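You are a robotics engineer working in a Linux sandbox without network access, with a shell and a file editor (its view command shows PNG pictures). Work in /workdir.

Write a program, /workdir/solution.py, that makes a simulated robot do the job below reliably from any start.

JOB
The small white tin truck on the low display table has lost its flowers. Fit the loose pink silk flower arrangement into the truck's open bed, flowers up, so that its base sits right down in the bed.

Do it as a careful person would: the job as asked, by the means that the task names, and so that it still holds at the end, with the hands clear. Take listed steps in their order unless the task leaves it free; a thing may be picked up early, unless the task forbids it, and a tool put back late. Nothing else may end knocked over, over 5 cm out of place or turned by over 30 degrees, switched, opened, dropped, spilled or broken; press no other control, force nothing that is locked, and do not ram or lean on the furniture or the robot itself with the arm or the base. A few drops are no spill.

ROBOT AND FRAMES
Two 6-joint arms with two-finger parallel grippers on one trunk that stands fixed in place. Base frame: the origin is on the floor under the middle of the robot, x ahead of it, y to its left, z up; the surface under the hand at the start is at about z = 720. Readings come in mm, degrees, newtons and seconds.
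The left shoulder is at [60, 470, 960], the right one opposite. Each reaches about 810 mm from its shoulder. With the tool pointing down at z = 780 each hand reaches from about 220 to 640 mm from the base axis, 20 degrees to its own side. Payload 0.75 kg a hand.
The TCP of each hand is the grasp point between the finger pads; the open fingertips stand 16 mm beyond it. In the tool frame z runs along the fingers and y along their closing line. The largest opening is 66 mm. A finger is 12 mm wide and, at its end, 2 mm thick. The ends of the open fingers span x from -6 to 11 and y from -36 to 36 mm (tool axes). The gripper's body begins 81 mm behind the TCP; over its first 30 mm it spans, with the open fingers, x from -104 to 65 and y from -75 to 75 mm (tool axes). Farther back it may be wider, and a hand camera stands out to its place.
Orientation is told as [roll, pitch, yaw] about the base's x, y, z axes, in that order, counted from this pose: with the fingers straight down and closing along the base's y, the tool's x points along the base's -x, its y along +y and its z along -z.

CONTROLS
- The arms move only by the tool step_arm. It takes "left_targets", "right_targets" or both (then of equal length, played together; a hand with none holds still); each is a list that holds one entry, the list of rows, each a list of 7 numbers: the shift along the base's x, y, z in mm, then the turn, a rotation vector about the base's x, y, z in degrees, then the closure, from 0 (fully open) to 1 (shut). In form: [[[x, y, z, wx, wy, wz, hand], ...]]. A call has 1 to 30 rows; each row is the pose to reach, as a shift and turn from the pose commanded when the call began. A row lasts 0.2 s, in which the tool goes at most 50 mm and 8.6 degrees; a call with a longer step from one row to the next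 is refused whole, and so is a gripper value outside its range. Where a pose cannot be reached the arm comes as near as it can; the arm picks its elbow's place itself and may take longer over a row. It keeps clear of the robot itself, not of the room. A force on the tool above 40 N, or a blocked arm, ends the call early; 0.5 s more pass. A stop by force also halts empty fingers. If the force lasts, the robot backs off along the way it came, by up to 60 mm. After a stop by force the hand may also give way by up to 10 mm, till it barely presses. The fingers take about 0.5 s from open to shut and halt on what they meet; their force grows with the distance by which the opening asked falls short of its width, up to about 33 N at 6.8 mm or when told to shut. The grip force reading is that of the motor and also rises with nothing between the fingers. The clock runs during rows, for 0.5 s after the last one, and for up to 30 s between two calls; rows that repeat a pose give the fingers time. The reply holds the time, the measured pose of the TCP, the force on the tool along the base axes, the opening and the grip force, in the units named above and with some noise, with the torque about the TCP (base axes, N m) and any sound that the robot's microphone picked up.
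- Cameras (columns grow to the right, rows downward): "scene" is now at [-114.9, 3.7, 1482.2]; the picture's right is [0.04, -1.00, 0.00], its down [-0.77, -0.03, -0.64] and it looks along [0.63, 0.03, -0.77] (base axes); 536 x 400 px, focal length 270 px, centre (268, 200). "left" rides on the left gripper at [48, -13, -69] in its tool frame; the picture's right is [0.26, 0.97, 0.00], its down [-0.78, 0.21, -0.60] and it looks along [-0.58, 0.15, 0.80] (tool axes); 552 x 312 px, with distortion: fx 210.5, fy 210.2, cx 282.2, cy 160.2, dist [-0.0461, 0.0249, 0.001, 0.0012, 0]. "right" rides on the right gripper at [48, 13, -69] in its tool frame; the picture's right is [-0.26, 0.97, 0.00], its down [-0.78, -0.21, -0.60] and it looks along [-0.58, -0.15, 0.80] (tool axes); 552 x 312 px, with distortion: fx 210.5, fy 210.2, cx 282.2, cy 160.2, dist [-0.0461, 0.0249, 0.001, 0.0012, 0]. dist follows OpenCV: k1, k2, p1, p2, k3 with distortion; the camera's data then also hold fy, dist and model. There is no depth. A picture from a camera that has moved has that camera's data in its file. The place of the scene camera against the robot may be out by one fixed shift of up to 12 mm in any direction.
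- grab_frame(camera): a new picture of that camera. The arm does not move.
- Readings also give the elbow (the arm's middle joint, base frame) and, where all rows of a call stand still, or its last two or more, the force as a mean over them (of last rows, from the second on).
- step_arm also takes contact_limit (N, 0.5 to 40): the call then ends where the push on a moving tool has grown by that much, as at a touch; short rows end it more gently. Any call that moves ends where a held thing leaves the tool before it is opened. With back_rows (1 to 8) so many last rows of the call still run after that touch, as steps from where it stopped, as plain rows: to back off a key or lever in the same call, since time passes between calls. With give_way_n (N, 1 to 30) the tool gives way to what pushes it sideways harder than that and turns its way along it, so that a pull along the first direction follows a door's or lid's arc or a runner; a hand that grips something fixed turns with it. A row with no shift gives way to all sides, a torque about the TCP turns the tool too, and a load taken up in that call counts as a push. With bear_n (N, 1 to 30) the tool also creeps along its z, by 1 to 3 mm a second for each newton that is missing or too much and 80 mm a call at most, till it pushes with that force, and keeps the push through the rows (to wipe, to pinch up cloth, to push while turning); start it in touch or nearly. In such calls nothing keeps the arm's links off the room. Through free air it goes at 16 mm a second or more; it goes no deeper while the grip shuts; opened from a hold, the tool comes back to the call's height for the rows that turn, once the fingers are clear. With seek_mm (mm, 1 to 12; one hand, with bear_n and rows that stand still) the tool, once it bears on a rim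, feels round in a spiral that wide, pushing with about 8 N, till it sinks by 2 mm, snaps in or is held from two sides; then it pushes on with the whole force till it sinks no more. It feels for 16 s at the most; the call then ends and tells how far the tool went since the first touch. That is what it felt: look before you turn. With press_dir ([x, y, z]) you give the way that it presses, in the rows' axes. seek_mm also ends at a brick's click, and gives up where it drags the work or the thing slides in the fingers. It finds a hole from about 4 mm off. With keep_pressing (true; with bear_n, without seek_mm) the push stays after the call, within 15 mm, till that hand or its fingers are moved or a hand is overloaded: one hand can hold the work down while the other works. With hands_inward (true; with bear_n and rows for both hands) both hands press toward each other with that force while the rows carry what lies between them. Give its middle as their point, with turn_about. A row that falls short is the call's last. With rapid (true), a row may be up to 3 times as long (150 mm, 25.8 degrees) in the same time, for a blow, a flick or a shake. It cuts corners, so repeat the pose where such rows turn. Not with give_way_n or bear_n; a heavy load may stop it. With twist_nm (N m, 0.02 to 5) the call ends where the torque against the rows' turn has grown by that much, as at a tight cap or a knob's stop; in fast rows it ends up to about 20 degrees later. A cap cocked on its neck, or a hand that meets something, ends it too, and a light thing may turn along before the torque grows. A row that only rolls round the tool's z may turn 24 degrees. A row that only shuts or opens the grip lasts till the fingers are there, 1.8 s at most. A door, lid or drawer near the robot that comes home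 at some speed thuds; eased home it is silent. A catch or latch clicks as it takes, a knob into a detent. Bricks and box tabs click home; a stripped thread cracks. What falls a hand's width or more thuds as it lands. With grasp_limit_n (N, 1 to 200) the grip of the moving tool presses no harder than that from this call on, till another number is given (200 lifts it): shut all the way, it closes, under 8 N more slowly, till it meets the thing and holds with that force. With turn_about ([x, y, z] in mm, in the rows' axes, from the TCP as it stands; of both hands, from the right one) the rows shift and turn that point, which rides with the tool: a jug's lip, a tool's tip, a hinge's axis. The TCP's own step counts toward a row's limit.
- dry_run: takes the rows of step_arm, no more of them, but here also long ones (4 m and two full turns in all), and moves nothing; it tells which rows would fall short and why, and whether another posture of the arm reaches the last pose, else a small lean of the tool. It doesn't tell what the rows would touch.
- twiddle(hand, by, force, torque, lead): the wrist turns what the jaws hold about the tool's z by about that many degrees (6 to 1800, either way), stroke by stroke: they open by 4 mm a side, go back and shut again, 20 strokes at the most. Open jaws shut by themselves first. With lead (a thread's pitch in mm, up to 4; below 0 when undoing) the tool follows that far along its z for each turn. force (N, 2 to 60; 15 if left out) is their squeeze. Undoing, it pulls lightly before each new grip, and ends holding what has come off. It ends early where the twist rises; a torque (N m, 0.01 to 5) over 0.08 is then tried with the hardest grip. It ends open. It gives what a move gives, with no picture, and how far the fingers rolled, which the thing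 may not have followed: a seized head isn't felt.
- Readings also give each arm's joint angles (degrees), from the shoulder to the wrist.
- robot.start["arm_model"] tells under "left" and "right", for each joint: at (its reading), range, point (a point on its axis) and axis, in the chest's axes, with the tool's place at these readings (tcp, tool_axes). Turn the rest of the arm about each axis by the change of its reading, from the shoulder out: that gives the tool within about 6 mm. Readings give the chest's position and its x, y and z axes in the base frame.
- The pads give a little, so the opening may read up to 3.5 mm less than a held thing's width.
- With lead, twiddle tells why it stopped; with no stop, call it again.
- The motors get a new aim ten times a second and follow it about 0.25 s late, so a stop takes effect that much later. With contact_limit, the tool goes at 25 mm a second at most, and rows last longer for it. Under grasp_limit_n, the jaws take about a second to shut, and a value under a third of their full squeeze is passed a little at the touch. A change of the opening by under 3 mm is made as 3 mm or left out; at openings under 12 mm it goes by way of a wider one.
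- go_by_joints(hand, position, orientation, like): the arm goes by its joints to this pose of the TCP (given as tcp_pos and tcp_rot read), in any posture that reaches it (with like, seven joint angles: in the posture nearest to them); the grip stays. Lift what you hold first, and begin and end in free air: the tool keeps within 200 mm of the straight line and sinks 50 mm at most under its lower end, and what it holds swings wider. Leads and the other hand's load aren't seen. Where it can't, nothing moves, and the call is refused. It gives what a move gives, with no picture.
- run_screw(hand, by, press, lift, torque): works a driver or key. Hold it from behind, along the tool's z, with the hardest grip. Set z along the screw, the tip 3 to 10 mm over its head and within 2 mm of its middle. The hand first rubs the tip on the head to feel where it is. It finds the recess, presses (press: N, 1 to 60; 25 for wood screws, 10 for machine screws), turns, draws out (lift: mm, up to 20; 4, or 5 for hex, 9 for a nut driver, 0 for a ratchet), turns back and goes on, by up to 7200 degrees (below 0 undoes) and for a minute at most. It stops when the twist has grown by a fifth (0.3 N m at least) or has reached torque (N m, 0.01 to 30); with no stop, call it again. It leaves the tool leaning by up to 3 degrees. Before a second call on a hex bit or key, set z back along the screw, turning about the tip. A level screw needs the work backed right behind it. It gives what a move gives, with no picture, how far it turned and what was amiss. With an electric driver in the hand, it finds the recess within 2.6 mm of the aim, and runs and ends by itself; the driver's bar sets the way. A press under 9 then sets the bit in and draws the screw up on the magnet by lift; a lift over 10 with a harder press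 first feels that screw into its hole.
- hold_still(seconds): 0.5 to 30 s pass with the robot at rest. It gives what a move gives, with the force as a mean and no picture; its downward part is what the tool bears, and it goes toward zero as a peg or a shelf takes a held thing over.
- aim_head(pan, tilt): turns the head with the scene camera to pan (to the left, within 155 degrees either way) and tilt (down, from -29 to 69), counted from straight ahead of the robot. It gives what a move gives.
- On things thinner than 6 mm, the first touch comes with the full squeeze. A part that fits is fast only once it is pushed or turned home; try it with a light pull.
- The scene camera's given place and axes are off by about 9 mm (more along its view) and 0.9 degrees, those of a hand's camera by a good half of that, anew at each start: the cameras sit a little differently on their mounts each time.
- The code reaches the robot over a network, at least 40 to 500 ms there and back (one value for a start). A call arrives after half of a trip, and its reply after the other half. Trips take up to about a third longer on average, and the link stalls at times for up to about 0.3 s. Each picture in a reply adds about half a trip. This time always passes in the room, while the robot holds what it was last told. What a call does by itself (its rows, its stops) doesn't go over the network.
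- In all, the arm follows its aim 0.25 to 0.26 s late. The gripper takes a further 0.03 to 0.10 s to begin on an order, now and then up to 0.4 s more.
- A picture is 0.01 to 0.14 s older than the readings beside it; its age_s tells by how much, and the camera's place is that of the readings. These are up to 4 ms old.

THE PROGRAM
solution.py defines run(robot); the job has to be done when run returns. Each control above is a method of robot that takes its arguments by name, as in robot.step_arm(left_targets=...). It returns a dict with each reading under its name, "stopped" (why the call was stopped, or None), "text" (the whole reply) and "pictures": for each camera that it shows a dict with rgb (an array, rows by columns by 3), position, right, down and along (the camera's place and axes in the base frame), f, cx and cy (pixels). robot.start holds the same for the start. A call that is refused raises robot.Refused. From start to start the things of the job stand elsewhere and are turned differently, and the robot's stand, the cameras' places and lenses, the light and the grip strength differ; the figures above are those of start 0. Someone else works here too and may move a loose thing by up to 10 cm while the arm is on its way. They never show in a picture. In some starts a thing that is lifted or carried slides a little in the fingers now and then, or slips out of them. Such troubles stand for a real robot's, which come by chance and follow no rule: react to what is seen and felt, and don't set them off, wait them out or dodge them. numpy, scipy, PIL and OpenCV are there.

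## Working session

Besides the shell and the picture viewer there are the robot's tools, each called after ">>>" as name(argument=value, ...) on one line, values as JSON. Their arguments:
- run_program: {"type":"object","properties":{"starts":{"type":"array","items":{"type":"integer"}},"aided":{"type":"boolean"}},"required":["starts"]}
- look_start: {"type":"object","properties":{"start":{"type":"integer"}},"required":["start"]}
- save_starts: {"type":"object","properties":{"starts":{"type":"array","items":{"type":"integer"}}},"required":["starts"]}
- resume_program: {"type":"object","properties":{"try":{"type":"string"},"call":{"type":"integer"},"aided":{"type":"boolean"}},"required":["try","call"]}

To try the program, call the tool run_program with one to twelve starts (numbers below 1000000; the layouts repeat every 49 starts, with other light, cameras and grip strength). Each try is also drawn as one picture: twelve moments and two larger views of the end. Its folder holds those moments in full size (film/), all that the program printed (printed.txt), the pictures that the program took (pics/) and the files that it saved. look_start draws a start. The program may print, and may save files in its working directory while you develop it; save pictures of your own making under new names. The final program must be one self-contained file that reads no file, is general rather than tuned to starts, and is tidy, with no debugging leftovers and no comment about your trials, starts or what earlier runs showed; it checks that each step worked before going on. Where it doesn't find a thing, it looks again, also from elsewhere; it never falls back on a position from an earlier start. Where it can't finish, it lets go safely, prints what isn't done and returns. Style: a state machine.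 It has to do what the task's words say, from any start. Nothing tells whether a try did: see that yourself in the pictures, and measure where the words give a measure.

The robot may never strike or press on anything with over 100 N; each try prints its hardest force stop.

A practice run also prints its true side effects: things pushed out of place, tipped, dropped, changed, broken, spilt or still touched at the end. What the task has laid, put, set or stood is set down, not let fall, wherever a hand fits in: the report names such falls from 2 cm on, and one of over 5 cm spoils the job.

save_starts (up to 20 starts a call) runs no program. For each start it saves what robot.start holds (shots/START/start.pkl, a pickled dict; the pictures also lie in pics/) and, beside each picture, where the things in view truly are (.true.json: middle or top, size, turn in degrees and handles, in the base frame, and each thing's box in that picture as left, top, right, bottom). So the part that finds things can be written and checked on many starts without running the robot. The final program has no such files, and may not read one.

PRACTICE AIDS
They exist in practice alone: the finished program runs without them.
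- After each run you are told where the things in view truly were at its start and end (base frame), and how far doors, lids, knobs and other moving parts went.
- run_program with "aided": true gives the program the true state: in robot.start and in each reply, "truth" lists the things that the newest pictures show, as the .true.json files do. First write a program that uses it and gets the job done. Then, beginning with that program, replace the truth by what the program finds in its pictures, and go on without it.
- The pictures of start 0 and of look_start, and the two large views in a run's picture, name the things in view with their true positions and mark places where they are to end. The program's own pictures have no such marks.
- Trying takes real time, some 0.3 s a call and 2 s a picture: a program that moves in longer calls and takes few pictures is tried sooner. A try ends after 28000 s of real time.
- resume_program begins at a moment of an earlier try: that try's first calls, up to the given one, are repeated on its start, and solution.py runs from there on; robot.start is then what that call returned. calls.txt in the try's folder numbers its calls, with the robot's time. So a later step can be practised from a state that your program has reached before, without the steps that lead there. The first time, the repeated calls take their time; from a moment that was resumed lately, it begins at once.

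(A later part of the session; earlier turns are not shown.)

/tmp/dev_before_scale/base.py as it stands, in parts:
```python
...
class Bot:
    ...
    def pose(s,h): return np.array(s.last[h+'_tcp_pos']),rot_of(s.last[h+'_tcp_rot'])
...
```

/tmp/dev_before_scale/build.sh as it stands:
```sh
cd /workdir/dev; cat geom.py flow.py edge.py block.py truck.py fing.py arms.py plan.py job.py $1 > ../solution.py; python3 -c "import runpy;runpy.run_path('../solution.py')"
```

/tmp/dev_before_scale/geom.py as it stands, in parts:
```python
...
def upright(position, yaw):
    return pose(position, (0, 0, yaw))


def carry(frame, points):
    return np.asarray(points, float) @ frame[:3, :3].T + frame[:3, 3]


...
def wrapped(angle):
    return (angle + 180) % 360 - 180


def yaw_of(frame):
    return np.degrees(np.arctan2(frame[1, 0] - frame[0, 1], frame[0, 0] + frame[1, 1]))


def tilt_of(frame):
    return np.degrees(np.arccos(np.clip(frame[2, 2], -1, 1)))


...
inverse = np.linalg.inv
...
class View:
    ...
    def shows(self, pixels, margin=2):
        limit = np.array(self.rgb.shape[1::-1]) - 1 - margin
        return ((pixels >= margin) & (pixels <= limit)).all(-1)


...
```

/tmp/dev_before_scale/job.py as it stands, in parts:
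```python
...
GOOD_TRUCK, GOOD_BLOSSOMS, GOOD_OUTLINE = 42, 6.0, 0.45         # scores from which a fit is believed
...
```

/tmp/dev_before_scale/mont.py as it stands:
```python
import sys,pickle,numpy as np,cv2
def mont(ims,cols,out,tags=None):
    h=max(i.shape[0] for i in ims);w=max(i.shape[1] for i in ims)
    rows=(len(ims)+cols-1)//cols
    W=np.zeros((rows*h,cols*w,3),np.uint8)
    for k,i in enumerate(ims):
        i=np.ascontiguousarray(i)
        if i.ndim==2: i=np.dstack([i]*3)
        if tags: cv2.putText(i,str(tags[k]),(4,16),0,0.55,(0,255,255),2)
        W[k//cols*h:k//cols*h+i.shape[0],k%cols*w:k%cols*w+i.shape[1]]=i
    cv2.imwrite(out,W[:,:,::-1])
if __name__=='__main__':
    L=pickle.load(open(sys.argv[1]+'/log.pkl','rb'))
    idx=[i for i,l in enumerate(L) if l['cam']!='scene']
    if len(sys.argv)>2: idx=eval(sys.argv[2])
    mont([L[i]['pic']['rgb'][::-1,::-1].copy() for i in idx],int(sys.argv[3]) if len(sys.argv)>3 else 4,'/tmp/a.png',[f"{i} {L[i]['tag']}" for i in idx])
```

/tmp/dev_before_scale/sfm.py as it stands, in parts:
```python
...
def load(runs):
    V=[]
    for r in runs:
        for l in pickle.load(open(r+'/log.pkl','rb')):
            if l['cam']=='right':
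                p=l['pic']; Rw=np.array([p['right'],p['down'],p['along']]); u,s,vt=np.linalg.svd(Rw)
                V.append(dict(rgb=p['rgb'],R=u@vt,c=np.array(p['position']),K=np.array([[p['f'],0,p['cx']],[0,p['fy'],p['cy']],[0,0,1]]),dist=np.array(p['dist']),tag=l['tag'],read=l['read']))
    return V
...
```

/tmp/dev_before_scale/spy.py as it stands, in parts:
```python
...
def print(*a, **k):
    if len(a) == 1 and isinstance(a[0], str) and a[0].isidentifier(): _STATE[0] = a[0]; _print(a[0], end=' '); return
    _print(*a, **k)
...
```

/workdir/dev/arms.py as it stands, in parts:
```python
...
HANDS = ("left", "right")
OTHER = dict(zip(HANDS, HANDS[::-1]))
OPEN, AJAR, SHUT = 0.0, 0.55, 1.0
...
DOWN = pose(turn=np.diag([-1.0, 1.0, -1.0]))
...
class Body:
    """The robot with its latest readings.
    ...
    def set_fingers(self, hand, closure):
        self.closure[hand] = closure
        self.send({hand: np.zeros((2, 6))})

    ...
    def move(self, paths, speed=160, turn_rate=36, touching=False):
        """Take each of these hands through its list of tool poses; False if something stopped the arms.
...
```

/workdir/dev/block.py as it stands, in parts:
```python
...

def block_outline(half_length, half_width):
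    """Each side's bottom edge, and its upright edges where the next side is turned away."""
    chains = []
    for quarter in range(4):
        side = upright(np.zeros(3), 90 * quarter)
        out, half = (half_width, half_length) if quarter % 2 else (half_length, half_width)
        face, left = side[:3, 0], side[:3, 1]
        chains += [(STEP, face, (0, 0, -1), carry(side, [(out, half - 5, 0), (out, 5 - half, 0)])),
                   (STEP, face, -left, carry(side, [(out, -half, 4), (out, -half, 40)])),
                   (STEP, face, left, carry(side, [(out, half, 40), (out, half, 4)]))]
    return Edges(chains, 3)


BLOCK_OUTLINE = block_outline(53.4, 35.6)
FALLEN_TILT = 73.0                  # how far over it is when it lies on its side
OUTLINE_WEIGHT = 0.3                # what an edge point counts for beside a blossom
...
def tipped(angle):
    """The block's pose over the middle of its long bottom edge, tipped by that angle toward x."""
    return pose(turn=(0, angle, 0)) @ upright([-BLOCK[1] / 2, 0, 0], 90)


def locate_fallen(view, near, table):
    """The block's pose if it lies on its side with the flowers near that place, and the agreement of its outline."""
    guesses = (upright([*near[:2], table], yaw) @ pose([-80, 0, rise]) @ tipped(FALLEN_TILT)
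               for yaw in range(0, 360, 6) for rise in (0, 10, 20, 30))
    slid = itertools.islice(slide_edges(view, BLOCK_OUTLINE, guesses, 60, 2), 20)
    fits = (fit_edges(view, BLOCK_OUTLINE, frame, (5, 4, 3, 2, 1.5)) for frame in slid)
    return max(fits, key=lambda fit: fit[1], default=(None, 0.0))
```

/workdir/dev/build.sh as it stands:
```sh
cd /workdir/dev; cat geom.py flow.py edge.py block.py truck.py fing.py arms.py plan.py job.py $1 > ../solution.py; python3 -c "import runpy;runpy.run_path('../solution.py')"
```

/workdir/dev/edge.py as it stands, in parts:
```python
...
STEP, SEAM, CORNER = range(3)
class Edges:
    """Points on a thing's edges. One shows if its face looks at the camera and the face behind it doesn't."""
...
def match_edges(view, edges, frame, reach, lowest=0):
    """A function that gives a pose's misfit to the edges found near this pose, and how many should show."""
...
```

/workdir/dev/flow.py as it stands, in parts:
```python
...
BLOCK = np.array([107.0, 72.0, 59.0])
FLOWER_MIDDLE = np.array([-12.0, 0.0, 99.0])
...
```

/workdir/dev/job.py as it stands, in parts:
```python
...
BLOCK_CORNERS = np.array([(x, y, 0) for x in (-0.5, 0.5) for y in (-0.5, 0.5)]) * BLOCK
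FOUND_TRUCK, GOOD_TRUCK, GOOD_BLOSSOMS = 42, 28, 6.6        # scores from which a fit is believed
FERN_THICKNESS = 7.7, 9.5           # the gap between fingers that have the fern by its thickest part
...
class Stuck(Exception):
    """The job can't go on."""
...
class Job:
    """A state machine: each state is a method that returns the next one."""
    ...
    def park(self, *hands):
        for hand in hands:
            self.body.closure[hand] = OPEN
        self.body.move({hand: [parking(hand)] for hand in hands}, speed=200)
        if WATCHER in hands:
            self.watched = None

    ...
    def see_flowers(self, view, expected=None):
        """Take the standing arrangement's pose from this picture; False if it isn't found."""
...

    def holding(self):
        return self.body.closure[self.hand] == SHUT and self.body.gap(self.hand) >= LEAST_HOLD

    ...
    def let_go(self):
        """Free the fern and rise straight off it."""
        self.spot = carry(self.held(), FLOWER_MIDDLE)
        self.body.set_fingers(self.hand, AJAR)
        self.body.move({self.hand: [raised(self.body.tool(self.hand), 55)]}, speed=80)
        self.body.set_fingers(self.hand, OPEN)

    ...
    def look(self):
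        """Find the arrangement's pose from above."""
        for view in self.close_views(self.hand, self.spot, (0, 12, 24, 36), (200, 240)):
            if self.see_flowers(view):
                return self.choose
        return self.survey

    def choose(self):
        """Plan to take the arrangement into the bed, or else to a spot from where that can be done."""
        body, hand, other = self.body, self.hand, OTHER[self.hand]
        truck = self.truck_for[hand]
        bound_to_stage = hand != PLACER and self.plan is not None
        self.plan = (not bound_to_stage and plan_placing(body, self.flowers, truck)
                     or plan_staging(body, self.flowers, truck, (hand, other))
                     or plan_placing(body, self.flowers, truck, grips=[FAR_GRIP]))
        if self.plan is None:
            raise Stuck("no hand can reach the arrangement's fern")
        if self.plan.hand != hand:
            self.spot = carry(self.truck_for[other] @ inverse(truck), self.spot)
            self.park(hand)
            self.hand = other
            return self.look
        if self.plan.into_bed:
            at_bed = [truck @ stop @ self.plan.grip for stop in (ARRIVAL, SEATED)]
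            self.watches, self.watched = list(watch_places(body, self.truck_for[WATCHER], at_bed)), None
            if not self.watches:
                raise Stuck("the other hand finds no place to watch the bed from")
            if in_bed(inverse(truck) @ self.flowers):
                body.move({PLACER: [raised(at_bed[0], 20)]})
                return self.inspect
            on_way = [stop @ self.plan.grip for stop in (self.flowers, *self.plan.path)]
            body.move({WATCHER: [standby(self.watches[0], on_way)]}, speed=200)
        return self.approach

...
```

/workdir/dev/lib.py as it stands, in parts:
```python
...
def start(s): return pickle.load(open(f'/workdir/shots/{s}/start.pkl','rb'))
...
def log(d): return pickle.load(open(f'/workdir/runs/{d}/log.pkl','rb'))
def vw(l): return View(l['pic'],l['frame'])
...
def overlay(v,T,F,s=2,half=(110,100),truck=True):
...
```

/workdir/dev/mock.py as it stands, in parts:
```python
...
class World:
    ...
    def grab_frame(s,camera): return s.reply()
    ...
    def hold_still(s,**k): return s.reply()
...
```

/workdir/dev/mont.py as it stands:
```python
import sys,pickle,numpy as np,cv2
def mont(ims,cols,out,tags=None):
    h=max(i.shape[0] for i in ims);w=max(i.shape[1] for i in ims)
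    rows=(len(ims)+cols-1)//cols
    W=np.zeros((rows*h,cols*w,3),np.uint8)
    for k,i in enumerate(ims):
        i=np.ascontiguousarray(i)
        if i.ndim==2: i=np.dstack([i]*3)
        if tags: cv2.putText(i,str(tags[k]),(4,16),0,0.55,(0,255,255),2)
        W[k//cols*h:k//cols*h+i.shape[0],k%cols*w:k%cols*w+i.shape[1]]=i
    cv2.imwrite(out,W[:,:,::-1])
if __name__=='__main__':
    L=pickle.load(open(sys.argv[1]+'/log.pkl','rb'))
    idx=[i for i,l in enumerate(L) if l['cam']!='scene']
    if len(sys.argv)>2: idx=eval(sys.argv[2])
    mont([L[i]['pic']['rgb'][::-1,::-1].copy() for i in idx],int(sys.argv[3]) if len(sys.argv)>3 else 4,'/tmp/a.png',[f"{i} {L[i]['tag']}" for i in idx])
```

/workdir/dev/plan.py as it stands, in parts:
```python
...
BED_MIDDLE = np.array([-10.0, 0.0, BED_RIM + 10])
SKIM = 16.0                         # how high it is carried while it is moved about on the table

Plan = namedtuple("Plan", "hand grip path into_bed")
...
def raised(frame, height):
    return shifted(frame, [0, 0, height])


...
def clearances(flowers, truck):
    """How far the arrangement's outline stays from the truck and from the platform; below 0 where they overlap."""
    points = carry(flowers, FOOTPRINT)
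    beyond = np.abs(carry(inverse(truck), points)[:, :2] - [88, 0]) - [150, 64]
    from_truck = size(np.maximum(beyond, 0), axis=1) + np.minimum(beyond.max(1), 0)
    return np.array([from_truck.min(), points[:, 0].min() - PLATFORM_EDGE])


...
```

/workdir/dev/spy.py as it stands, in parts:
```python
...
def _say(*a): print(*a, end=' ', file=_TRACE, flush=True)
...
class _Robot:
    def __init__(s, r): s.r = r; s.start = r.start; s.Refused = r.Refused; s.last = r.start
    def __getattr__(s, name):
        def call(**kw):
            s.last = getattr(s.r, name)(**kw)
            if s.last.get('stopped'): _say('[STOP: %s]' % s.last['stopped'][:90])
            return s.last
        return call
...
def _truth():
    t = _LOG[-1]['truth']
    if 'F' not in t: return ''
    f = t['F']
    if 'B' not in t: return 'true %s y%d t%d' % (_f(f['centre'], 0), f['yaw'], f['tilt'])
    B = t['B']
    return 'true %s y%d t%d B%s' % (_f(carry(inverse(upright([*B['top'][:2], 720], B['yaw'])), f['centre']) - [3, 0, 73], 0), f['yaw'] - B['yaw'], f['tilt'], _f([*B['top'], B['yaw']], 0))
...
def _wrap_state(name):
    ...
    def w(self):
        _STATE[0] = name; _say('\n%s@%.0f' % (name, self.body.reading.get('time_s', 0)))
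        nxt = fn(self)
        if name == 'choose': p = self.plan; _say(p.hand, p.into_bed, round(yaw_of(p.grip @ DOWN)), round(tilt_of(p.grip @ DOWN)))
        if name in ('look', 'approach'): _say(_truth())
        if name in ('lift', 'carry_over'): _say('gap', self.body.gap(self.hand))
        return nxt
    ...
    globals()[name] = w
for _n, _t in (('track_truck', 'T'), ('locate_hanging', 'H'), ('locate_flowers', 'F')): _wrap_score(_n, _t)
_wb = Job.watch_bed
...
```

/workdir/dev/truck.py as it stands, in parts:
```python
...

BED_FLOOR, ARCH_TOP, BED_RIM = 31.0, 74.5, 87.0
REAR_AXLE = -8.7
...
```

```bash
cd /workdir/dev; cat >> plan.py <<'E'


def plan_righting(body, fallen, truck, hands):
    """A plan to roll the fallen arrangement back onto its foot, with the shut fingertips on its block's upper side."""
    edge = fallen @ inverse(tipped(FALLEN_TILT))
    edge = upright([*edge[:2, 3], truck[2, 3]], yaw_of(edge))
    touch = np.array([0, BLOCK[1] / 2 - 6, 16])
    tips = [carry(fallen, touch + [0, 80, 0]), carry(fallen, touch + [0, 20, 0]), carry(fallen, touch),
            *(carry(edge @ tipped(angle), touch) for angle in (60, 50, 40, 30, 20)),
            *carry(edge, [(-105, 0, 70), (-125, 0, 170)])]
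    for lean, swing, hand in itertools.product((35, 25), (0, 180, 25, -25, 155, -155, 50, -50, 130, -130), hands):
        axes = (edge @ pose(turn=(0, -lean, 0)) @ upright(np.zeros(3), swing) @ DOWN)[:3, :3]
        tools = [pose(tip, axes) @ pose([-3, 0, -16]) for tip in tips]
        if body.reaches(hand, *tools):
            return Plan(hand, None, tools, False)
    return None
E
cat > tright.py <<'E'
from lib import *
class B:
    bias={h:np.eye(3) for h in HANDS}
    reaches=Body.reaches
b=B()
truck=upright([417,0,720],0)
for x,y in ((305,-25),(330,-120),(400,-120),(330,120),(400,120),(500,-120),(520,180)):
    out=[]
    for yaw in range(-180,180,30):
        p=plan_righting(b,upright([x,y,730],yaw)@tipped(73),truck,HANDS)
        if p is None: out.append('-'); continue
        t=p.path[0]; out.append('%d:%s%d/%d'%(yaw,p.hand[0],tilt_of(t@DOWN),wrapped(yaw_of(t@DOWN)-yaw)))
    print(x,y,*out)
E
python3 tright.py; cat ../runs/044_start124/calls.txt | sed -n 20,50p | cut -c1-150; cat ../runs/044_start124/trace.txt | head -22
```

```text
305 -25 - -150:l34/0 -120:l34/0 -90:l34/0 -60:l24/0 -30:l34/0 0:l34/0 30:r34/0 - 90:r34/0 120:r34/0 150:r34/0
330 -120 - - -120:l34/0 -90:l34/0 -60:r34/0 -30:l34/0 0:r34/0 30:r24/0 - 90:r34/0 120:r34/0 150:r34/0
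400 -120 - - - -90:l34/0 -60:l34/0 -30:l34/0 0:r34/0 - - 90:r34/0 120:r34/0 150:r24/0
330 120 - -150:l34/0 -120:l34/0 -90:l34/0 - -30:l24/0 0:l34/0 30:l34/0 60:l34/0 90:r34/0 120:r34/0 -
400 120 - -150:l24/0 -120:l34/0 -90:l34/0 - - 0:l34/0 30:l34/0 60:r34/0 90:r34/0 - -
500 -120 - - - - - -30:r34/0 0:r34/0 30:r24/0 60:r34/0 90:r34/0 120:r34/0 -
520 180 - - -120:l34/0 -90:l34/0 -60:l34/0 -30:l24/0 0:l34/0 30:l34/0 - - - -
20 42.7 s step_arm
21 46.1 s step_arm
22 46.3 s grab_frame
23 48.9 s step_arm
24 53.0 s step_arm
25 53.2 s grab_frame
26 56.5 s step_arm
27 58.2 s step_arm
28 58.3 s grab_frame
29 59.9 s step_arm
30 62.0 s step_arm
31 63.2 s step_arm
32 64.4 s step_arm
33 67.8 s step_arm
34 69.1 s step_arm
35 70.7 s step_arm
36 71.9 s step_arm
37 75.4 s step_arm
38 75.5 s grab_frame
39 77.9 s step_arm
40 78.0 s grab_frame
41 81.0 s step_arm
42 83.4 s step_arm
43 83.6 s grab_frame
44 85.9 s step_arm
45 86.0 s grab_frame
46 88.4 s step_arm
47 88.5 s grab_frame
48 92.1 s step_arm
49 92.2 s grab_frame
50 95.8 s step_arm

survey@0 #0s 
sight_truck@6 #1l #2r 
look@15 #3r F10.9 true [-37 -260 0] y163 t0 B[467 0 751 0] 
choose@18 right False 161 0 
approach@18 #4r H13.9 true [-37 -260 0] y163 t0 B[467 0 751 0] 
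grasp@23 gap 8.3 
stage@30 g8.1> 
look@43 #5r F15.3 true [-143 -142 0] y-42 t0 B[467 0 751 0] 
choose@46 left True -19 20 
look@49 #6l F17.2 true [-143 -142 0] y-42 t0 B[467 0 751 0] 
choose@53 left True -19 20 
approach@56 #7l H12.5 true [-143 -142 0] y-42 t0 B[467 0 751 0] 
grasp@58 gap 8.3 
lift@63 gap 8.3 
carry_over@64 [STOP: stopped in row 12 (left hand): the held thing left the tool; the commanded pose is now the] 
recover@68 g0.0> 
survey@72 #8s 
sight_truck@75 #9l #10r 
look@83 #11r F4.8 #12r F4.2 #13r F4.6 true [-208 -68 -9] y-35 t73 B[467 0 751 0] 
survey@92 #14s 
sight_truck@96 #15l #16r 
```

```bash
cd /workdir/dev; python3 - <<'E'
p=open('plan.py').read()
p=p[:p.index('def plan_righting')]
p+='''def clears_truck(tool, truck):
    """Whether the gripper's body stays off the truck."""
    x, y, z = carry(inverse(truck) @ tool, GRIPPER_BODY).T
    return not ((x > -70) & (x < 245) & (np.abs(y) < 72) & (z < np.where(x < 48, BED_RIM, CAB_TOP) + 5)).any()


def plan_righting(body, fallen, truck, hands):
    """A plan to roll the fallen arrangement back onto its foot, with the shut fingertips on its block's upper side."""
    edge = fallen @ inverse(tipped(FALLEN_TILT))
    edge = upright([*edge[:2, 3], truck[2, 3]], yaw_of(edge))
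    touch = np.array([0, BLOCK[1] / 2 - 6, 15])
    tips = [carry(fallen, touch + [0, 80, 0]), carry(fallen, touch + [0, 20, 0]), carry(fallen, touch),
            *(carry(edge @ tipped(angle), touch) for angle in (60, 50, 40, 30, 20)),
            *carry(edge, [(-100, 0, 70), (-110, 0, 160)])]
    for lean, side, swing, hand in itertools.product((24, 15), (0, 20, -20, 35, -35), (0, 180), hands):
        axes = (edge @ pose(turn=(side, -lean, 0)) @ upright(np.zeros(3), swing) @ DOWN)[:3, :3]
        tools = [pose(tip, axes) @ pose([-3, 0, -16]) for tip in tips]
        if body.reaches(hand, *tools) and all(clears_truck(tool, truck) for tool in tools):
            return Plan(hand, None, tools, False)
    return None
'''
p=p.replace('''SKIM = 16.0''','''GRIPPER_BODY = np.array(list(itertools.product((-104, -50, 0, 65), (-60, 0, 60), (-81, -111))))
SKIM = 16.0''')
open('plan.py','w').write(p)
t=open('truck.py').read()
t=t.replace('BED_FLOOR, ARCH_TOP, BED_RIM = 31.0, 74.5, 87.0','BED_FLOOR, ARCH_TOP, BED_RIM, CAB_TOP = 31.0, 74.5, 87.0, 143.0')
open('truck.py','w').write(t)
j=open('job.py').read()
j=j.replace('''            if self.see_flowers(view):
                return self.choose
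        return self.survey
''','''            if self.see_flowers(view):
                return self.choose
            fallen, score = locate_fallen(view, self.spot, self.truck_for[self.hand][2, 3])
            if score >= GOOD_OUTLINE:
                self.flowers, self.spot = fallen, carry(fallen, FLOWER_MIDDLE)
                return self.stand_up
        return self.survey

    def stand_up(self):
        """Roll the fallen arrangement back onto its foot."""
        plan = plan_righting(self.body, self.flowers, self.truck_for[self.hand], (self.hand, OTHER[self.hand]))
        if plan is None:
            raise Stuck("the arrangement has fallen over where no hand can stand it up")
        if plan.hand != self.hand:
            return self.hand_over()
        self.body.closure[self.hand] = SHUT
        self.body.move({self.hand: plan.path[:2]})
        self.body.move({self.hand: plan.path[2:]}, speed=30, touching=True)
        return self.survey
''')
j=j.replace('''            self.spot = carry(self.truck_for[other] @ inverse(truck), self.spot)
            self.park(hand)
            self.hand = other
            return self.look
''','''            return self.hand_over()
''')
j=j.replace('''    def holding(self):''','''    def hand_over(self):
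        """Leave the work to the other hand, which first has to look for itself."""
        other = OTHER[self.hand]
        self.spot = carry(self.truck_for[other] @ inverse(self.truck_for[self.hand]), self.spot)
        self.park(self.hand)
        self.hand = other
        return self.look

    def holding(self):''')
j=j.replace('FOUND_TRUCK, GOOD_TRUCK, GOOD_BLOSSOMS = 42, 28, 6.6        #','FOUND_TRUCK, GOOD_TRUCK, GOOD_BLOSSOMS, GOOD_OUTLINE = 42, 28, 6.6, 30      #')
open('job.py','w').write(j)
s=open('spy.py').read()
s=s.replace("('locate_flowers', 'F'))","('locate_flowers', 'F'), ('locate_fallen', 'D'))")
open('spy.py','w').write(s)
E
python3 tright.py; cat mock_stubs.py; sh build.sh spy.py
```

```text
305 -25 - -150:l31/0 -120:l23/0 -90:l23/0 -60:l23/0 -30:l23/0 0:l23/0 30:r23/0 60:r31/0 90:r23/0 120:r23/0 150:r31/0
330 -120 -180:r31/-180 - -120:l31/0 -90:l23/0 -60:l23/0 -30:l23/0 0:r23/0 30:r23/0 60:r31/0 90:r23/0 120:r23/0 150:r23/0
400 -120 -180:r42/-180 - - -90:l31/0 -60:l23/0 -30:r23/0 0:r23/0 30:r23/0 60:r31/0 90:r23/0 120:r23/0 150:r23/0
330 120 -180:l31/-180 -150:l23/0 -120:l23/0 -90:l23/0 -60:l31/0 -30:l23/0 0:l23/0 30:l23/0 60:l23/0 90:r23/0 120:r31/0 -
400 120 -180:l42/-180 -150:l23/0 -120:l23/0 -90:l23/0 -60:l31/0 -30:l23/0 0:l23/0 30:l23/0 60:l23/0 90:r31/0 - -
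500 -120 - - - - - -30:r31/0 0:r23/0 30:r23/0 60:r23/0 90:r23/0 120:r23/0 150:r42/0
520 180 - -150:l42/-180 -120:l23/0 -90:l23/0 -60:l23/0 -30:l23/0 0:l23/0 30:l23/0 - - - -
import numpy as np
def install(G,W):
    G['calibrate_mount']=lambda p,m:(m,1.0)
    for n in('search_truck','locate_truck','track_truck'): G[n]=lambda *a:(W.T.copy(),20 if W.chance(.1) else 100)
    G['search_flowers']=lambda *a:None if W.chance(.1) else G['carry'](W.F,G['FLOWER_MIDDLE'])
    G['locate_hanging']=G['locate_flowers']=G['locate_anyhow']=W.seen
```

```bash
cd /workdir/dev; python3 - <<'E'
s=open('spy.py').read()
s=s.replace("    def __init__(s, r): s.r = r; s.start = r.start; s.Refused = r.Refused; s.last = r.start\n","""    def __init__(s, r):
        s.r = r; s.start = dict(r.start); s.Refused = r.Refused
        if not all(h in (s.start.get('pictures') or {}) for h in HANDS):
            s.start = dict(r.hold_still(seconds=0.5)); s.start['pictures'] = {h: r.grab_frame(camera=h)['pictures'][h] for h in HANDS}
        s.last = s.start
""")
open('spy.py','w').write(s)
E
echo "    G['locate_fallen']=lambda *a:(None,0.)" >> mock_stubs.py; sh build.sh spy.py; python3 mock.py 0 10 1 | tail -12
```

```text
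{'survey': 11, 'sight_truck': 11, 'look': 30, 'choose': 30, 'approach': 32, 'grasp': 32, 'stage': 10, 'lift': 12, 'carry_over': 10, 'align': 10, 'enter': 12, 'tip_in': 12, 'lean': 11, 'wedge': 11, 'lower': 10, 'inspect': 20, 'finish': 10, 'recover': 3, 'press': 8}
```

>>> resume_program(try="044_start124", call=37, aided=true)

```text
start 124: the program ran to its end; ended at 334 s after 125 calls; force stops 0; side effects: posy is still touched; picture: runs/045_start124/film.png
truly, at the start (base frame, mm): small silk flower arrangement middle [433.0, -260.0, 793.0], turned 163.0 degrees; third top-shelf truck bed top [467.0, 0.0, 751.0], turned 0.0 degrees; third top-shelf truck rear wheels middle [458.0, 0.0, 747.0], turned to 0.0 degrees (shut 0.0, open 360.0); small tin truck middle [555.0, 0.0, 804.0], turned 0.0 degrees
truly, at the end (base frame, mm): small silk flower arrangement middle [262.0, -68.0, 783.0], turned -34.0 degrees; third top-shelf truck bed top [467.0, 0.0, 751.0], turned 0.0 degrees; navy ceramic pumpkin middle [578.0, 418.0, 814.0], turned -93.0 degrees
truly, parts that move: third top-shelf truck rear wheels turns from 0 (shut) to 360 (open) degrees: 0 at the start, -0.3 to 0 on the way, -0.3 at the end; third top-shelf truck front wheels turns from 0 (shut) to 360 (open) degrees: -0.3 at the start, -0.3 to -0.3 on the way, -0.3 at the end
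Not done: the flowers don't sit in the truck's bed, because the step 'look' keeps failing
survey8 sight_truck8 look15 stand_up7
```

```bash
cd /workdir/dev; head -30 ../runs/045_start124/trace.txt; python3 - <<'E'
from lib import *
M=pickle.load(open('/workdir/runs/045_start124/moves.pkl','rb'))
for m in M:
    if m['state']=='stand_up': print(m['hand'],[carry(g,[3,0,16]).round() for g in m['goals']],m['ok'],m['f0'],m['f1'])
E
```

```text
survey@76 #0s 
sight_truck@85 #1l #2r 
look@98 #3r F4.6 D26.9 #4r F4.3 D36.1 true [-208 -68 -9] y-35 t73 B[467 0 751 0] 
stand_up@104 
look@109 #5l F3.9 D26.3 #6l F3.7 D19.4 #7l F4.8 D18.1 true [-208 -68 -9] y-35 t73 B[467 0 751 0] 
survey@122 #8s 
sight_truck@128 #9l #10r 
look@136 #11r F4.4 D35.2 true [-208 -68 -10] y-35 t73 B[467 0 751 0] 
stand_up@138 
look@143 #12l F3.8 D26.3 #13l F4.0 D17.8 #14l F4.0 D16.8 true [-208 -68 -10] y-35 t73 B[467 0 751 0] 
survey@155 #15s 
sight_truck@160 #16l #17r 
look@168 #18r F4.9 D35.9 true [-208 -68 -10] y-35 t73 B[467 0 751 0] 
stand_up@171 
look@175 #19l F4.0 D26.0 #20l F4.4 D18.1 #21l F3.9 D17.3 true [-208 -68 -10] y-35 t74 B[467 0 751 0] 
survey@187 #22s 
sight_truck@192 #23l #24r 
look@200 #25r F5.0 D35.9 true [-208 -68 -10] y-35 t74 B[467 0 751 0] 
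stand_up@203 
look@207 #26l F4.3 D26.3 #27l F4.1 D26.0 #28l F3.8 D16.5 true [-208 -68 -10] y-35 t74 B[467 0 751 0] 
survey@219 #29s 
sight_truck@225 #30l #31r 
look@232 #32r F4.9 D35.9 true [-208 -68 -10] y-35 t74 B[467 0 751 0] 
stand_up@235 
look@240 #33l F3.8 D27.4 #34l F3.9 D18.1 #35l F4.0 D16.7 true [-208 -68 -10] y-35 t74 B[467 0 751 0] 
survey@252 #36s 
sight_truck@258 #37l #38r 
look@265 #39r F4.1 D35.7 true [-208 -68 -10] y-35 t74 B[467 0 751 0] 
stand_up@268 
right [array([ 297., -352., 1044.])] True [-7.3, -13.4, -2.4] [0.5, 1.0, -7.4]
right [array([ 297., -352., 1044.])] True [-5.4, -15.1, -2.7] [-1.2, 0.6, -8.6]
right [array([ 297., -352., 1044.])] True [-6.1, -17.3, -3.7] [-0.4, -0.3, -8.7]
right [array([ 297., -352., 1044.])] True [-6.0, -15.5, -2.8] [-0.9, 0.1, -8.2]
right [array([ 297., -352., 1044.])] True [-6.8, -15.8, -3.9] [-2.0, 1.0, -8.6]
right [array([ 297., -352., 1044.])] True [-7.2, -16.0, -4.1] [-1.0, 1.3, -9.1]
right [array([ 297., -352., 1044.])] True [-5.1, -15.2, -3.3] [-1.7, -0.1, -9.5]
```

View /workdir/runs/045_start124/film.png

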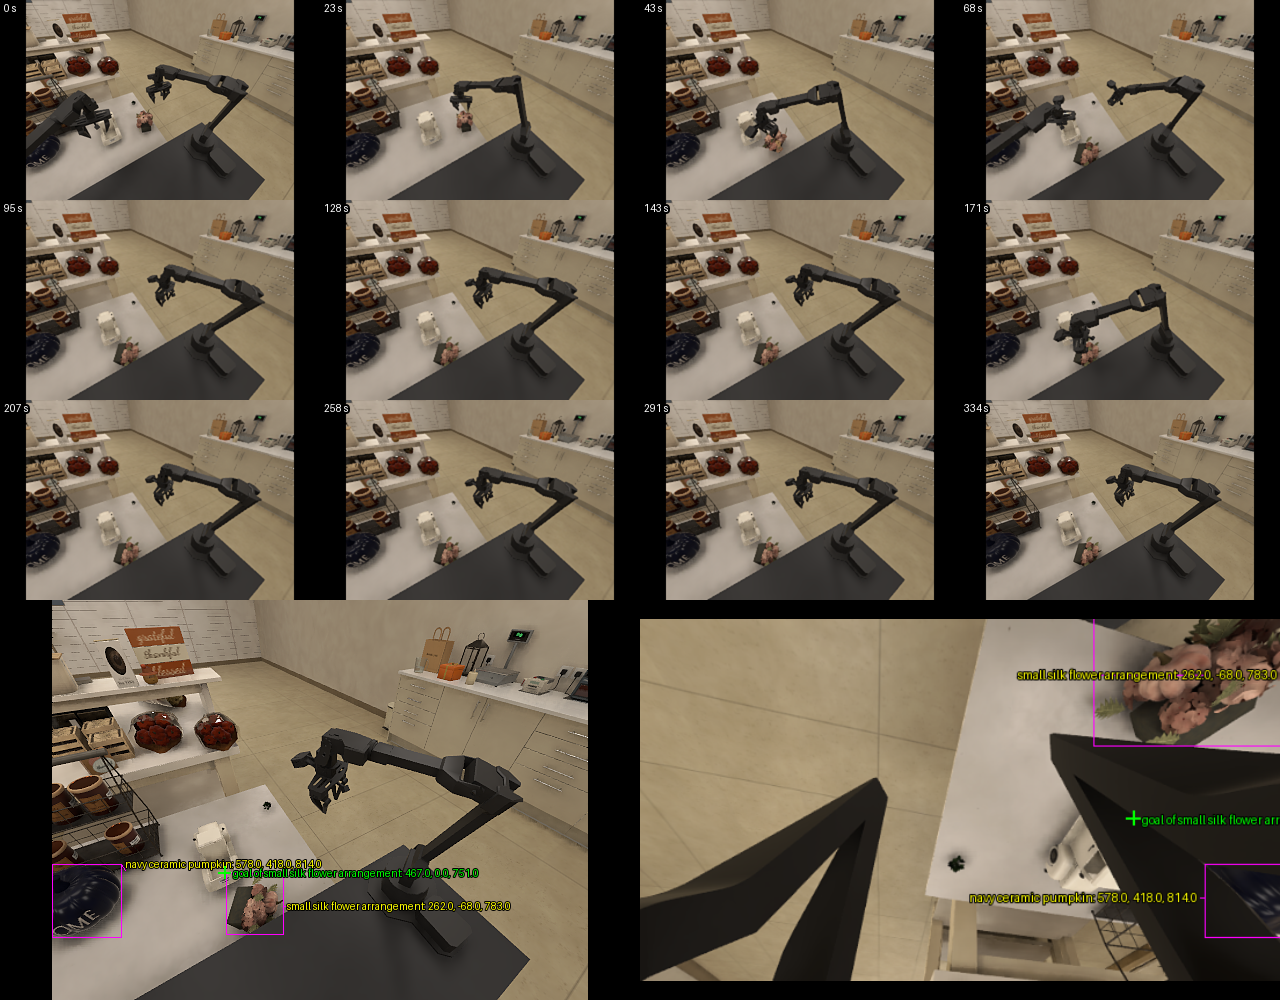

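```bash
cd /workdir/dev; python3 - <<'E'
b=open('block.py').read()
old=b[b.index('def block_outline'):b.index('BLOCK_OUTLINE =')]
new='''def block_outline(half_length, half_width):
    """Each side's bottom edge and upright edges, where just one of the two faces that meet there shows."""
    chains = []
    for quarter in range(4):
        side = upright(np.zeros(3), 90 * quarter)
        out, half = (half_width, half_length) if quarter % 2 else (half_length, half_width)
        face, left, under = side[:3, 0], side[:3, 1], -side[:3, 2]
        bottom = carry(side, [(out, half - 5, 0), (out, 5 - half, 0)])
        chains += [(STEP, face, under, bottom), (STEP, under, face, bottom[::-1]),
                   (STEP, face, -left, carry(side, [(out, -half, 4), (out, -half, 40)])),
                   (STEP, face, left, carry(side, [(out, half, 40), (out, half, 4)]))]
    return Edges(chains, 3)


'''
open('block.py','w').write(b.replace(old,new))
E
cat > tfall4.py <<'E'
from lib import *
from mont import mont
ims=[];tags=[]
for a in sys.argv[1:]:
    d,idx=a.split(':'); L=log(d)
    for i in eval('['+idx+']'):
        l=L[i]; j=l['job']; view=v=vw(l); near=j['spot']; table=j['truck_for'][j['hand']][2,3]
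        F,s=locate_fallen(v,near,table); E=F@inverse(tipped(73))
        print(d,i,'%.0f/%d'%(s,match_edges(v,BLOCK_OUTLINE,F,1.5)[1]),E[:3,3],'%.0f %.0f'%(yaw_of(E),tilt_of(F)),near)
        ims.append(overlay(v,F@pose([-15,0,-65]),F,2,(125,105),False)); tags.append(f'{d[4:]} {i} {s:.1f}')
mont(ims[:12],3,'/tmp/a.png',tags[:12])
E
python3 tfall4.py 045_start124:3,4,11,5,6,7
```

```text
045_start124 3 27/56 [307.2 -34.4 733.2] -126 73 [246. -60. 810.]
045_start124 4 36/56 [307.1 -34.5 733.1] -126 73 [246. -60. 810.]
045_start124 11 35/56 [306.  -34.4 732.9] -126 73 [246. -60. 810.]
045_start124 5 26/41 [289.6 -35.3 728.9] -125 74 [230.1 -92.7 806.3]
045_start124 6 19/44 [280.  -33.3 738.3] -123 77 [230.1 -92.7 806.3]
045_start124 7 18/56 [289.6 -80.5 738.3] 152 68 [230.1 -92.7 806.3]
```

View /tmp/a.png

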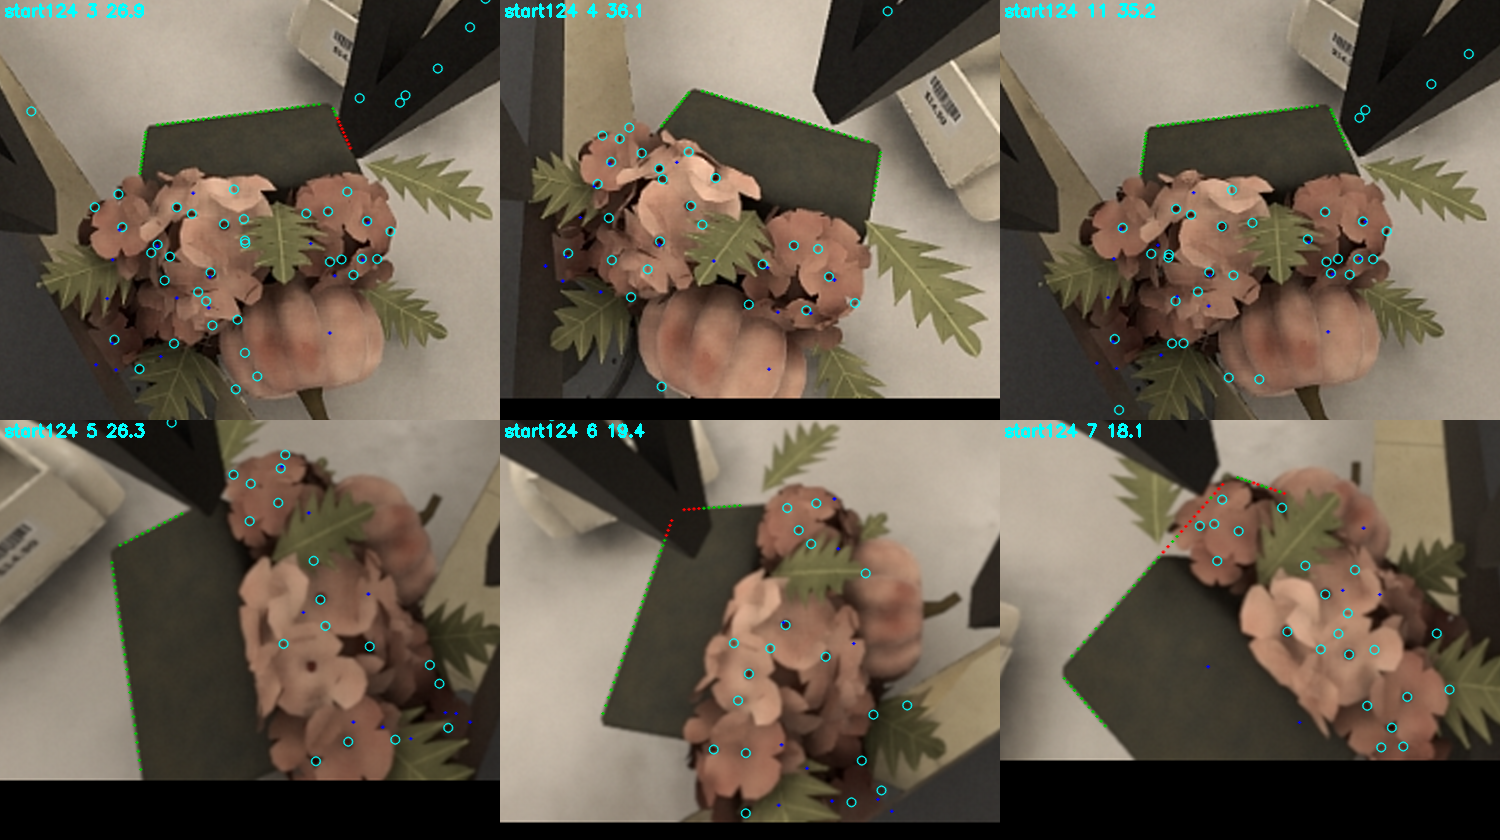

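```bash
cd /workdir/dev; python3 - <<'E'
from lib import *
L=log('045_start124')
for a,b in ((4,5),(11,12),(18,19)):
    j=L[a]['job']; F,s=locate_fallen(vw(L[a]),j['spot'],j['truck_for']['right'][2,3]); F=j['truck_for']['left']@inverse(j['truck_for']['right'])@F
    k=L[b]['job']; G,s=locate_fallen(vw(L[b]),k['spot'],k['truck_for']['left'][2,3])
    print(carry(F,[0,36,15]),carry(G,[0,36,15]),j['truck_for']['left'][:3,3],j['truck_for']['right'][:3,3])
# upright comparisons right -> left
import glob
out=[]
for d in sorted(glob.glob('/workdir/runs/04[234]_*')):
    L=log(d.split('/')[-1])
    for a in range(len(L)-2):
        if L[a]['tag']==L[a+1]['tag']=='look' and L[a]['cam']=='right' and L[a+1]['cam']=='left' and L[a+2]['tag']=='approach':
            j=L[a+1]['job']; k=L[a+2]['job']
            F=j['truck_for']['left']@inverse(j['truck_for']['right'])@j['flowers']
            out.append(carry(F,[0,0,60])-carry(k['flowers'],[0,0,60]))
out=np.array(out); print(len(out),out.mean(0),out.std(0),np.abs(out).max(0))
E
```

```text
[291.8 -24.9 817.3] [287.6 -27.7 802. ] [458.4 -11.7 727.5] [470.2 -10.  715.9]
[289.1 -24.9 816.6] [283.5 -28.  808.4] [457.2 -11.6 727.9] [470.2 -10.3 716.8]
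[287.8 -25.6 816.4] [283.3 -27.9 807.9] [456.4 -12.3 727.8] [469.8 -10.2 717.6]
39 [-1.3  1.8  0.5] [5.8 8.8 4. ] [20.8 53.6  8.4]
```

```bash
cd /workdir/dev; python3 - <<'E'
j=open('job.py').read()
old=j[j.index('    def stand_up(self):'):j.index('    def choose(self):')]
new='''    def stand_up(self):
        """Roll the fallen arrangement back onto its foot, with whichever hand can."""
        fallen = inverse(self.truck_for[self.hand]) @ self.flowers
        for hand in (self.hand, OTHER[self.hand]):
            tools = righting_way(self.body, hand, self.truck_for[hand] @ fallen, self.truck_for[hand])
            if tools:
                self.park(OTHER[hand])
                self.body.closure[hand] = SHUT
                self.body.move({hand: tools[:2]})
                self.body.move({hand: tools[2:]}, speed=30, touching=True)
                return self.survey
        raise Stuck("the arrangement has fallen over where no hand can stand it up")

'''
j=j.replace(old,new)
j=j.replace("self.flowers, self.spot = fallen, carry(fallen, FLOWER_MIDDLE)","self.flowers = fallen")
old=j[j.index('    def hand_over(self):'):j.index('    def holding(self):')]
j=j.replace(old,'')
j=j.replace('''            return self.hand_over()
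''','''            self.spot = carry(self.truck_for[other] @ inverse(truck), self.spot)
            self.park(hand)
            self.hand = other
            return self.look
''')
open('job.py','w').write(j)
p=open('plan.py').read()
p=p.replace('def plan_righting(body, fallen, truck, hands):','def righting_way(body, hand, fallen, truck):').replace('"""A plan to roll the fallen arrangement back onto its foot, with','"""Tool poses that roll the fallen arrangement onto its foot, with')
p=p.replace("for lean, side, swing, hand in itertools.product((24, 15), (0, 20, -20, 35, -35), (0, 180), hands):","for lean, side, swing in itertools.product((24, 15), (0, 20, -20, 35, -35), (0, 180)):").replace("return Plan(hand, None, tools, False)","return tools")
open('plan.py','w').write(p)
s=open('spy.py').read()
s=s.replace("        if name in ('look', 'approach'): _say(_truth())","        if name in ('look', 'approach', 'survey'): _say(_truth())")
open('spy.py','w').write(s)
E
diff job.py job_044.py; sh build.sh spy.py
```

```text
6c6
< FOUND_TRUCK, GOOD_TRUCK, GOOD_BLOSSOMS, GOOD_OUTLINE = 42, 28, 6.6, 30      # scores from which a fit is believed
---
> FOUND_TRUCK, GOOD_TRUCK, GOOD_BLOSSOMS = 42, 28, 6.6        # scores from which a fit is believed
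245,248d244
<             fallen, score = locate_fallen(view, self.spot, self.truck_for[self.hand][2, 3])
<             if score >= GOOD_OUTLINE:
<                 self.flowers = fallen
<                 return self.stand_up
250,262d245
< 
<     def stand_up(self):
<         """Roll the fallen arrangement back onto its foot, with whichever hand can."""
<         fallen = inverse(self.truck_for[self.hand]) @ self.flowers
<         for hand in (self.hand, OTHER[self.hand]):
<             tools = righting_way(self.body, hand, self.truck_for[hand] @ fallen, self.truck_for[hand])
<             if tools:
<                 self.park(OTHER[hand])
<                 self.body.closure[hand] = SHUT
<                 self.body.move({hand: tools[:2]})
<                 self.body.move({hand: tools[2:]}, speed=30, touching=True)
<                 return self.survey
<         raise Stuck("the arrangement has fallen over where no hand can stand it up")
```

>>> resume_program(try="044_start124", call=37, aided=true)

```text
start 124: the program ran to its end; ended at 224 s after 69 calls; force stops 1, the hardest at 40 N; side effects: none; picture: runs/046_start124/film.png
truly, at the start (base frame, mm): small silk flower arrangement middle [433.0, -260.0, 793.0], turned 163.0 degrees; third top-shelf truck bed top [467.0, 0.0, 751.0], turned 0.0 degrees; third top-shelf truck rear wheels middle [458.0, 0.0, 747.0], turned to 0.0 degrees (shut 0.0, open 360.0); small tin truck middle [555.0, 0.0, 804.0], turned 0.0 degrees
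truly, at the end (base frame, mm): small silk flower arrangement middle [468.0, 6.0, 825.0], turned -2.0 degrees; navy ceramic pumpkin middle [578.0, 418.0, 814.0], turned -93.0 degrees
truly, parts that move: third top-shelf truck rear wheels turns from 0 (shut) to 360 (open) degrees: 0 at the start, -3.9 to 8.2 on the way, 0.2 at the end; third top-shelf truck front wheels turns from 0 (shut) to 360 (open) degrees: -0.3 at the start, -1.9 to 12.2 on the way, 4.2 at the end
survey2 sight_truck2 align2 enter2 finish1
```

```bash
cd /workdir/dev; head -16 ../runs/046_start124/trace.txt | cut -c1-220;  python3 - <<'E'
from lib import *
M=pickle.load(open('/workdir/runs/046_start124/moves.pkl','rb'))
for m in M:
    if m['state']=='stand_up': print(m['hand'],[carry(g,[3,0,16]).round().tolist() for g in m['goals']],m['ok'],m['f0'],m['f1'],carry(m['end'],[3,0,16]))
E
```

```text
survey@76 #0s true [-209 -68 -9] y-35 t73 B[467 0 751 0] 
sight_truck@82 #1l #2r 
look@93 #3r F5.2 D29.4 #4r F3.9 D36.1 true [-208 -68 -9] y-35 t73 B[467 0 751 0] 
stand_up@100 
survey@120 #5s true [-173 -18 0] y-27 t0 B[467 0 751 0] 
sight_truck@125 #6r #7l 
look@133 #8l F16.0 true [-173 -18 0] y-27 t0 B[467 0 751 0] 
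choose@136 left True -19 10 
approach@139 #9l H12.0 true [-173 -18 0] y-27 t0 B[467 0 751 0] 
grasp@141 gap 8.4 
lift@146 gap 8.4 
carry_over@148 gap 8.3 
align@151 #10r T123 H13.4 [-23.2 -6.3 123.4 -0.7 0.3 -0.4] RL[124 123] true [-23 -6 122] B[467 0 0] g8.3 
    e[1 -3 -1] fz-6 #11r T117 H15.3 [2.2 -6.0 97.9 -1.1 -0.2 0.2] RL[99 97] true [2 -6 97] B[467 0 0] g8.3 
    e[-0 2 -1] fz-5 #12r T116 H15.1 [-1.4 0.3 98.6 0.5 0.5 0.5] RL[98 99] true [-2 2 97] B[468 0 0] g8.3 
right [[297.0, -352.0, 1044.0]] True [-6.4, -11.6, -1.6] [-0.5, 0.6, -8.7] [ 298.8 -351.3 1056. ]
left [[297.0, -1.0, 888.0], [293.0, -21.0, 831.0]] True [6.1, -3.3, 0.6] [-9.1, 15.5, 3.5] [294.  -17.9 820.8]
left [[291.0, -27.0, 812.0], [307.0, -20.0, 793.0], [313.0, -11.0, 789.0], [319.0, -3.0, 782.0], [324.0, 4.0, 775.0], [328.0, 10.0, 765.0], [353.0, 45.0, 799.0], [359.0, 53.0, 889.0]] True [-9.1, 15.5, 3.5] [-2.6, -0.6, -8.5] [359.7  50.2 887.5]
```

View /workdir/runs/046_start124/film.png

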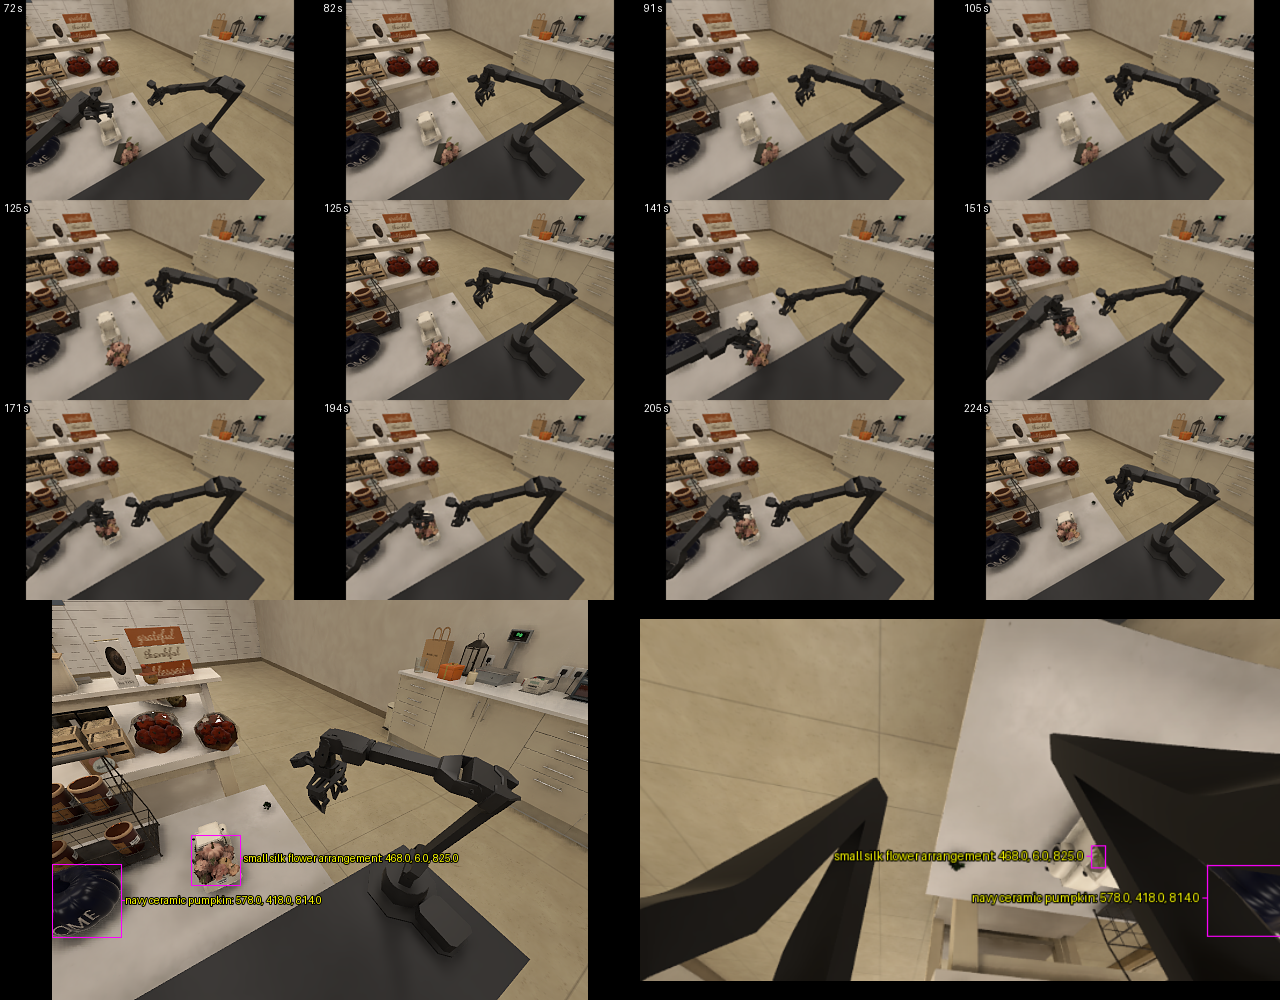

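```bash
cd /workdir/dev; cat > x_topple.py <<'E'

_DONE = []
def _topple(self):
    body, hand, F = self.body, self.hand, self.flowers
    truck = self.truck_for[hand]
    rng = np.random.default_rng(abs(int(body.robot.start['left_tcp_pos'][0]*10)))
    _DONE.append(1)
    for _ in range(400):
        side = rng.choice([-1, 1]); G = pose([*rng.uniform(-45, 45, 2), 0]) @ F @ upright([0,0,0], rng.uniform(-35, 35))
        P = np.array([0, side*36., 0])
        stops = [raised(F, 12), raised(G, 12)] + [raised(G @ pose(P, (-side*a, 0, 0)) @ pose(-P), 5) for a in (0, 15, 30, 43)]
        if clearances(G, truck).min() < 10 or clearances(G @ pose([0, side*115, 0]), truck).min() < -10 or (G @ pose([0, side*115, 0]))[1, 3] < -260: continue
        back = stops[-1] @ self.grip @ pose([0,0,-60])
        if body.reaches(hand, *(s @ self.grip for s in stops), back, spare=0): break
    else:
        _say('no topple'); self.let_go(); return None
    _say('topple', side)
    body.move({hand: [s @ self.grip for s in stops]}, speed=60)
    body.set_fingers(hand, OPEN); body.move({hand: [back, raised(back, 80)]})
    return self.survey
_topple.__name__ = 'lift'
Job.lift = Job.stage = _topple
_choose = Job.choose
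def choose(self):
    if _DONE or self.visits['stand_up'] > 2: return None
    return _choose(self)
Job.choose = choose
PATIENCE = 5
E
sh build.sh "spy.py x_topple.py"
```

```text
(no output)
```

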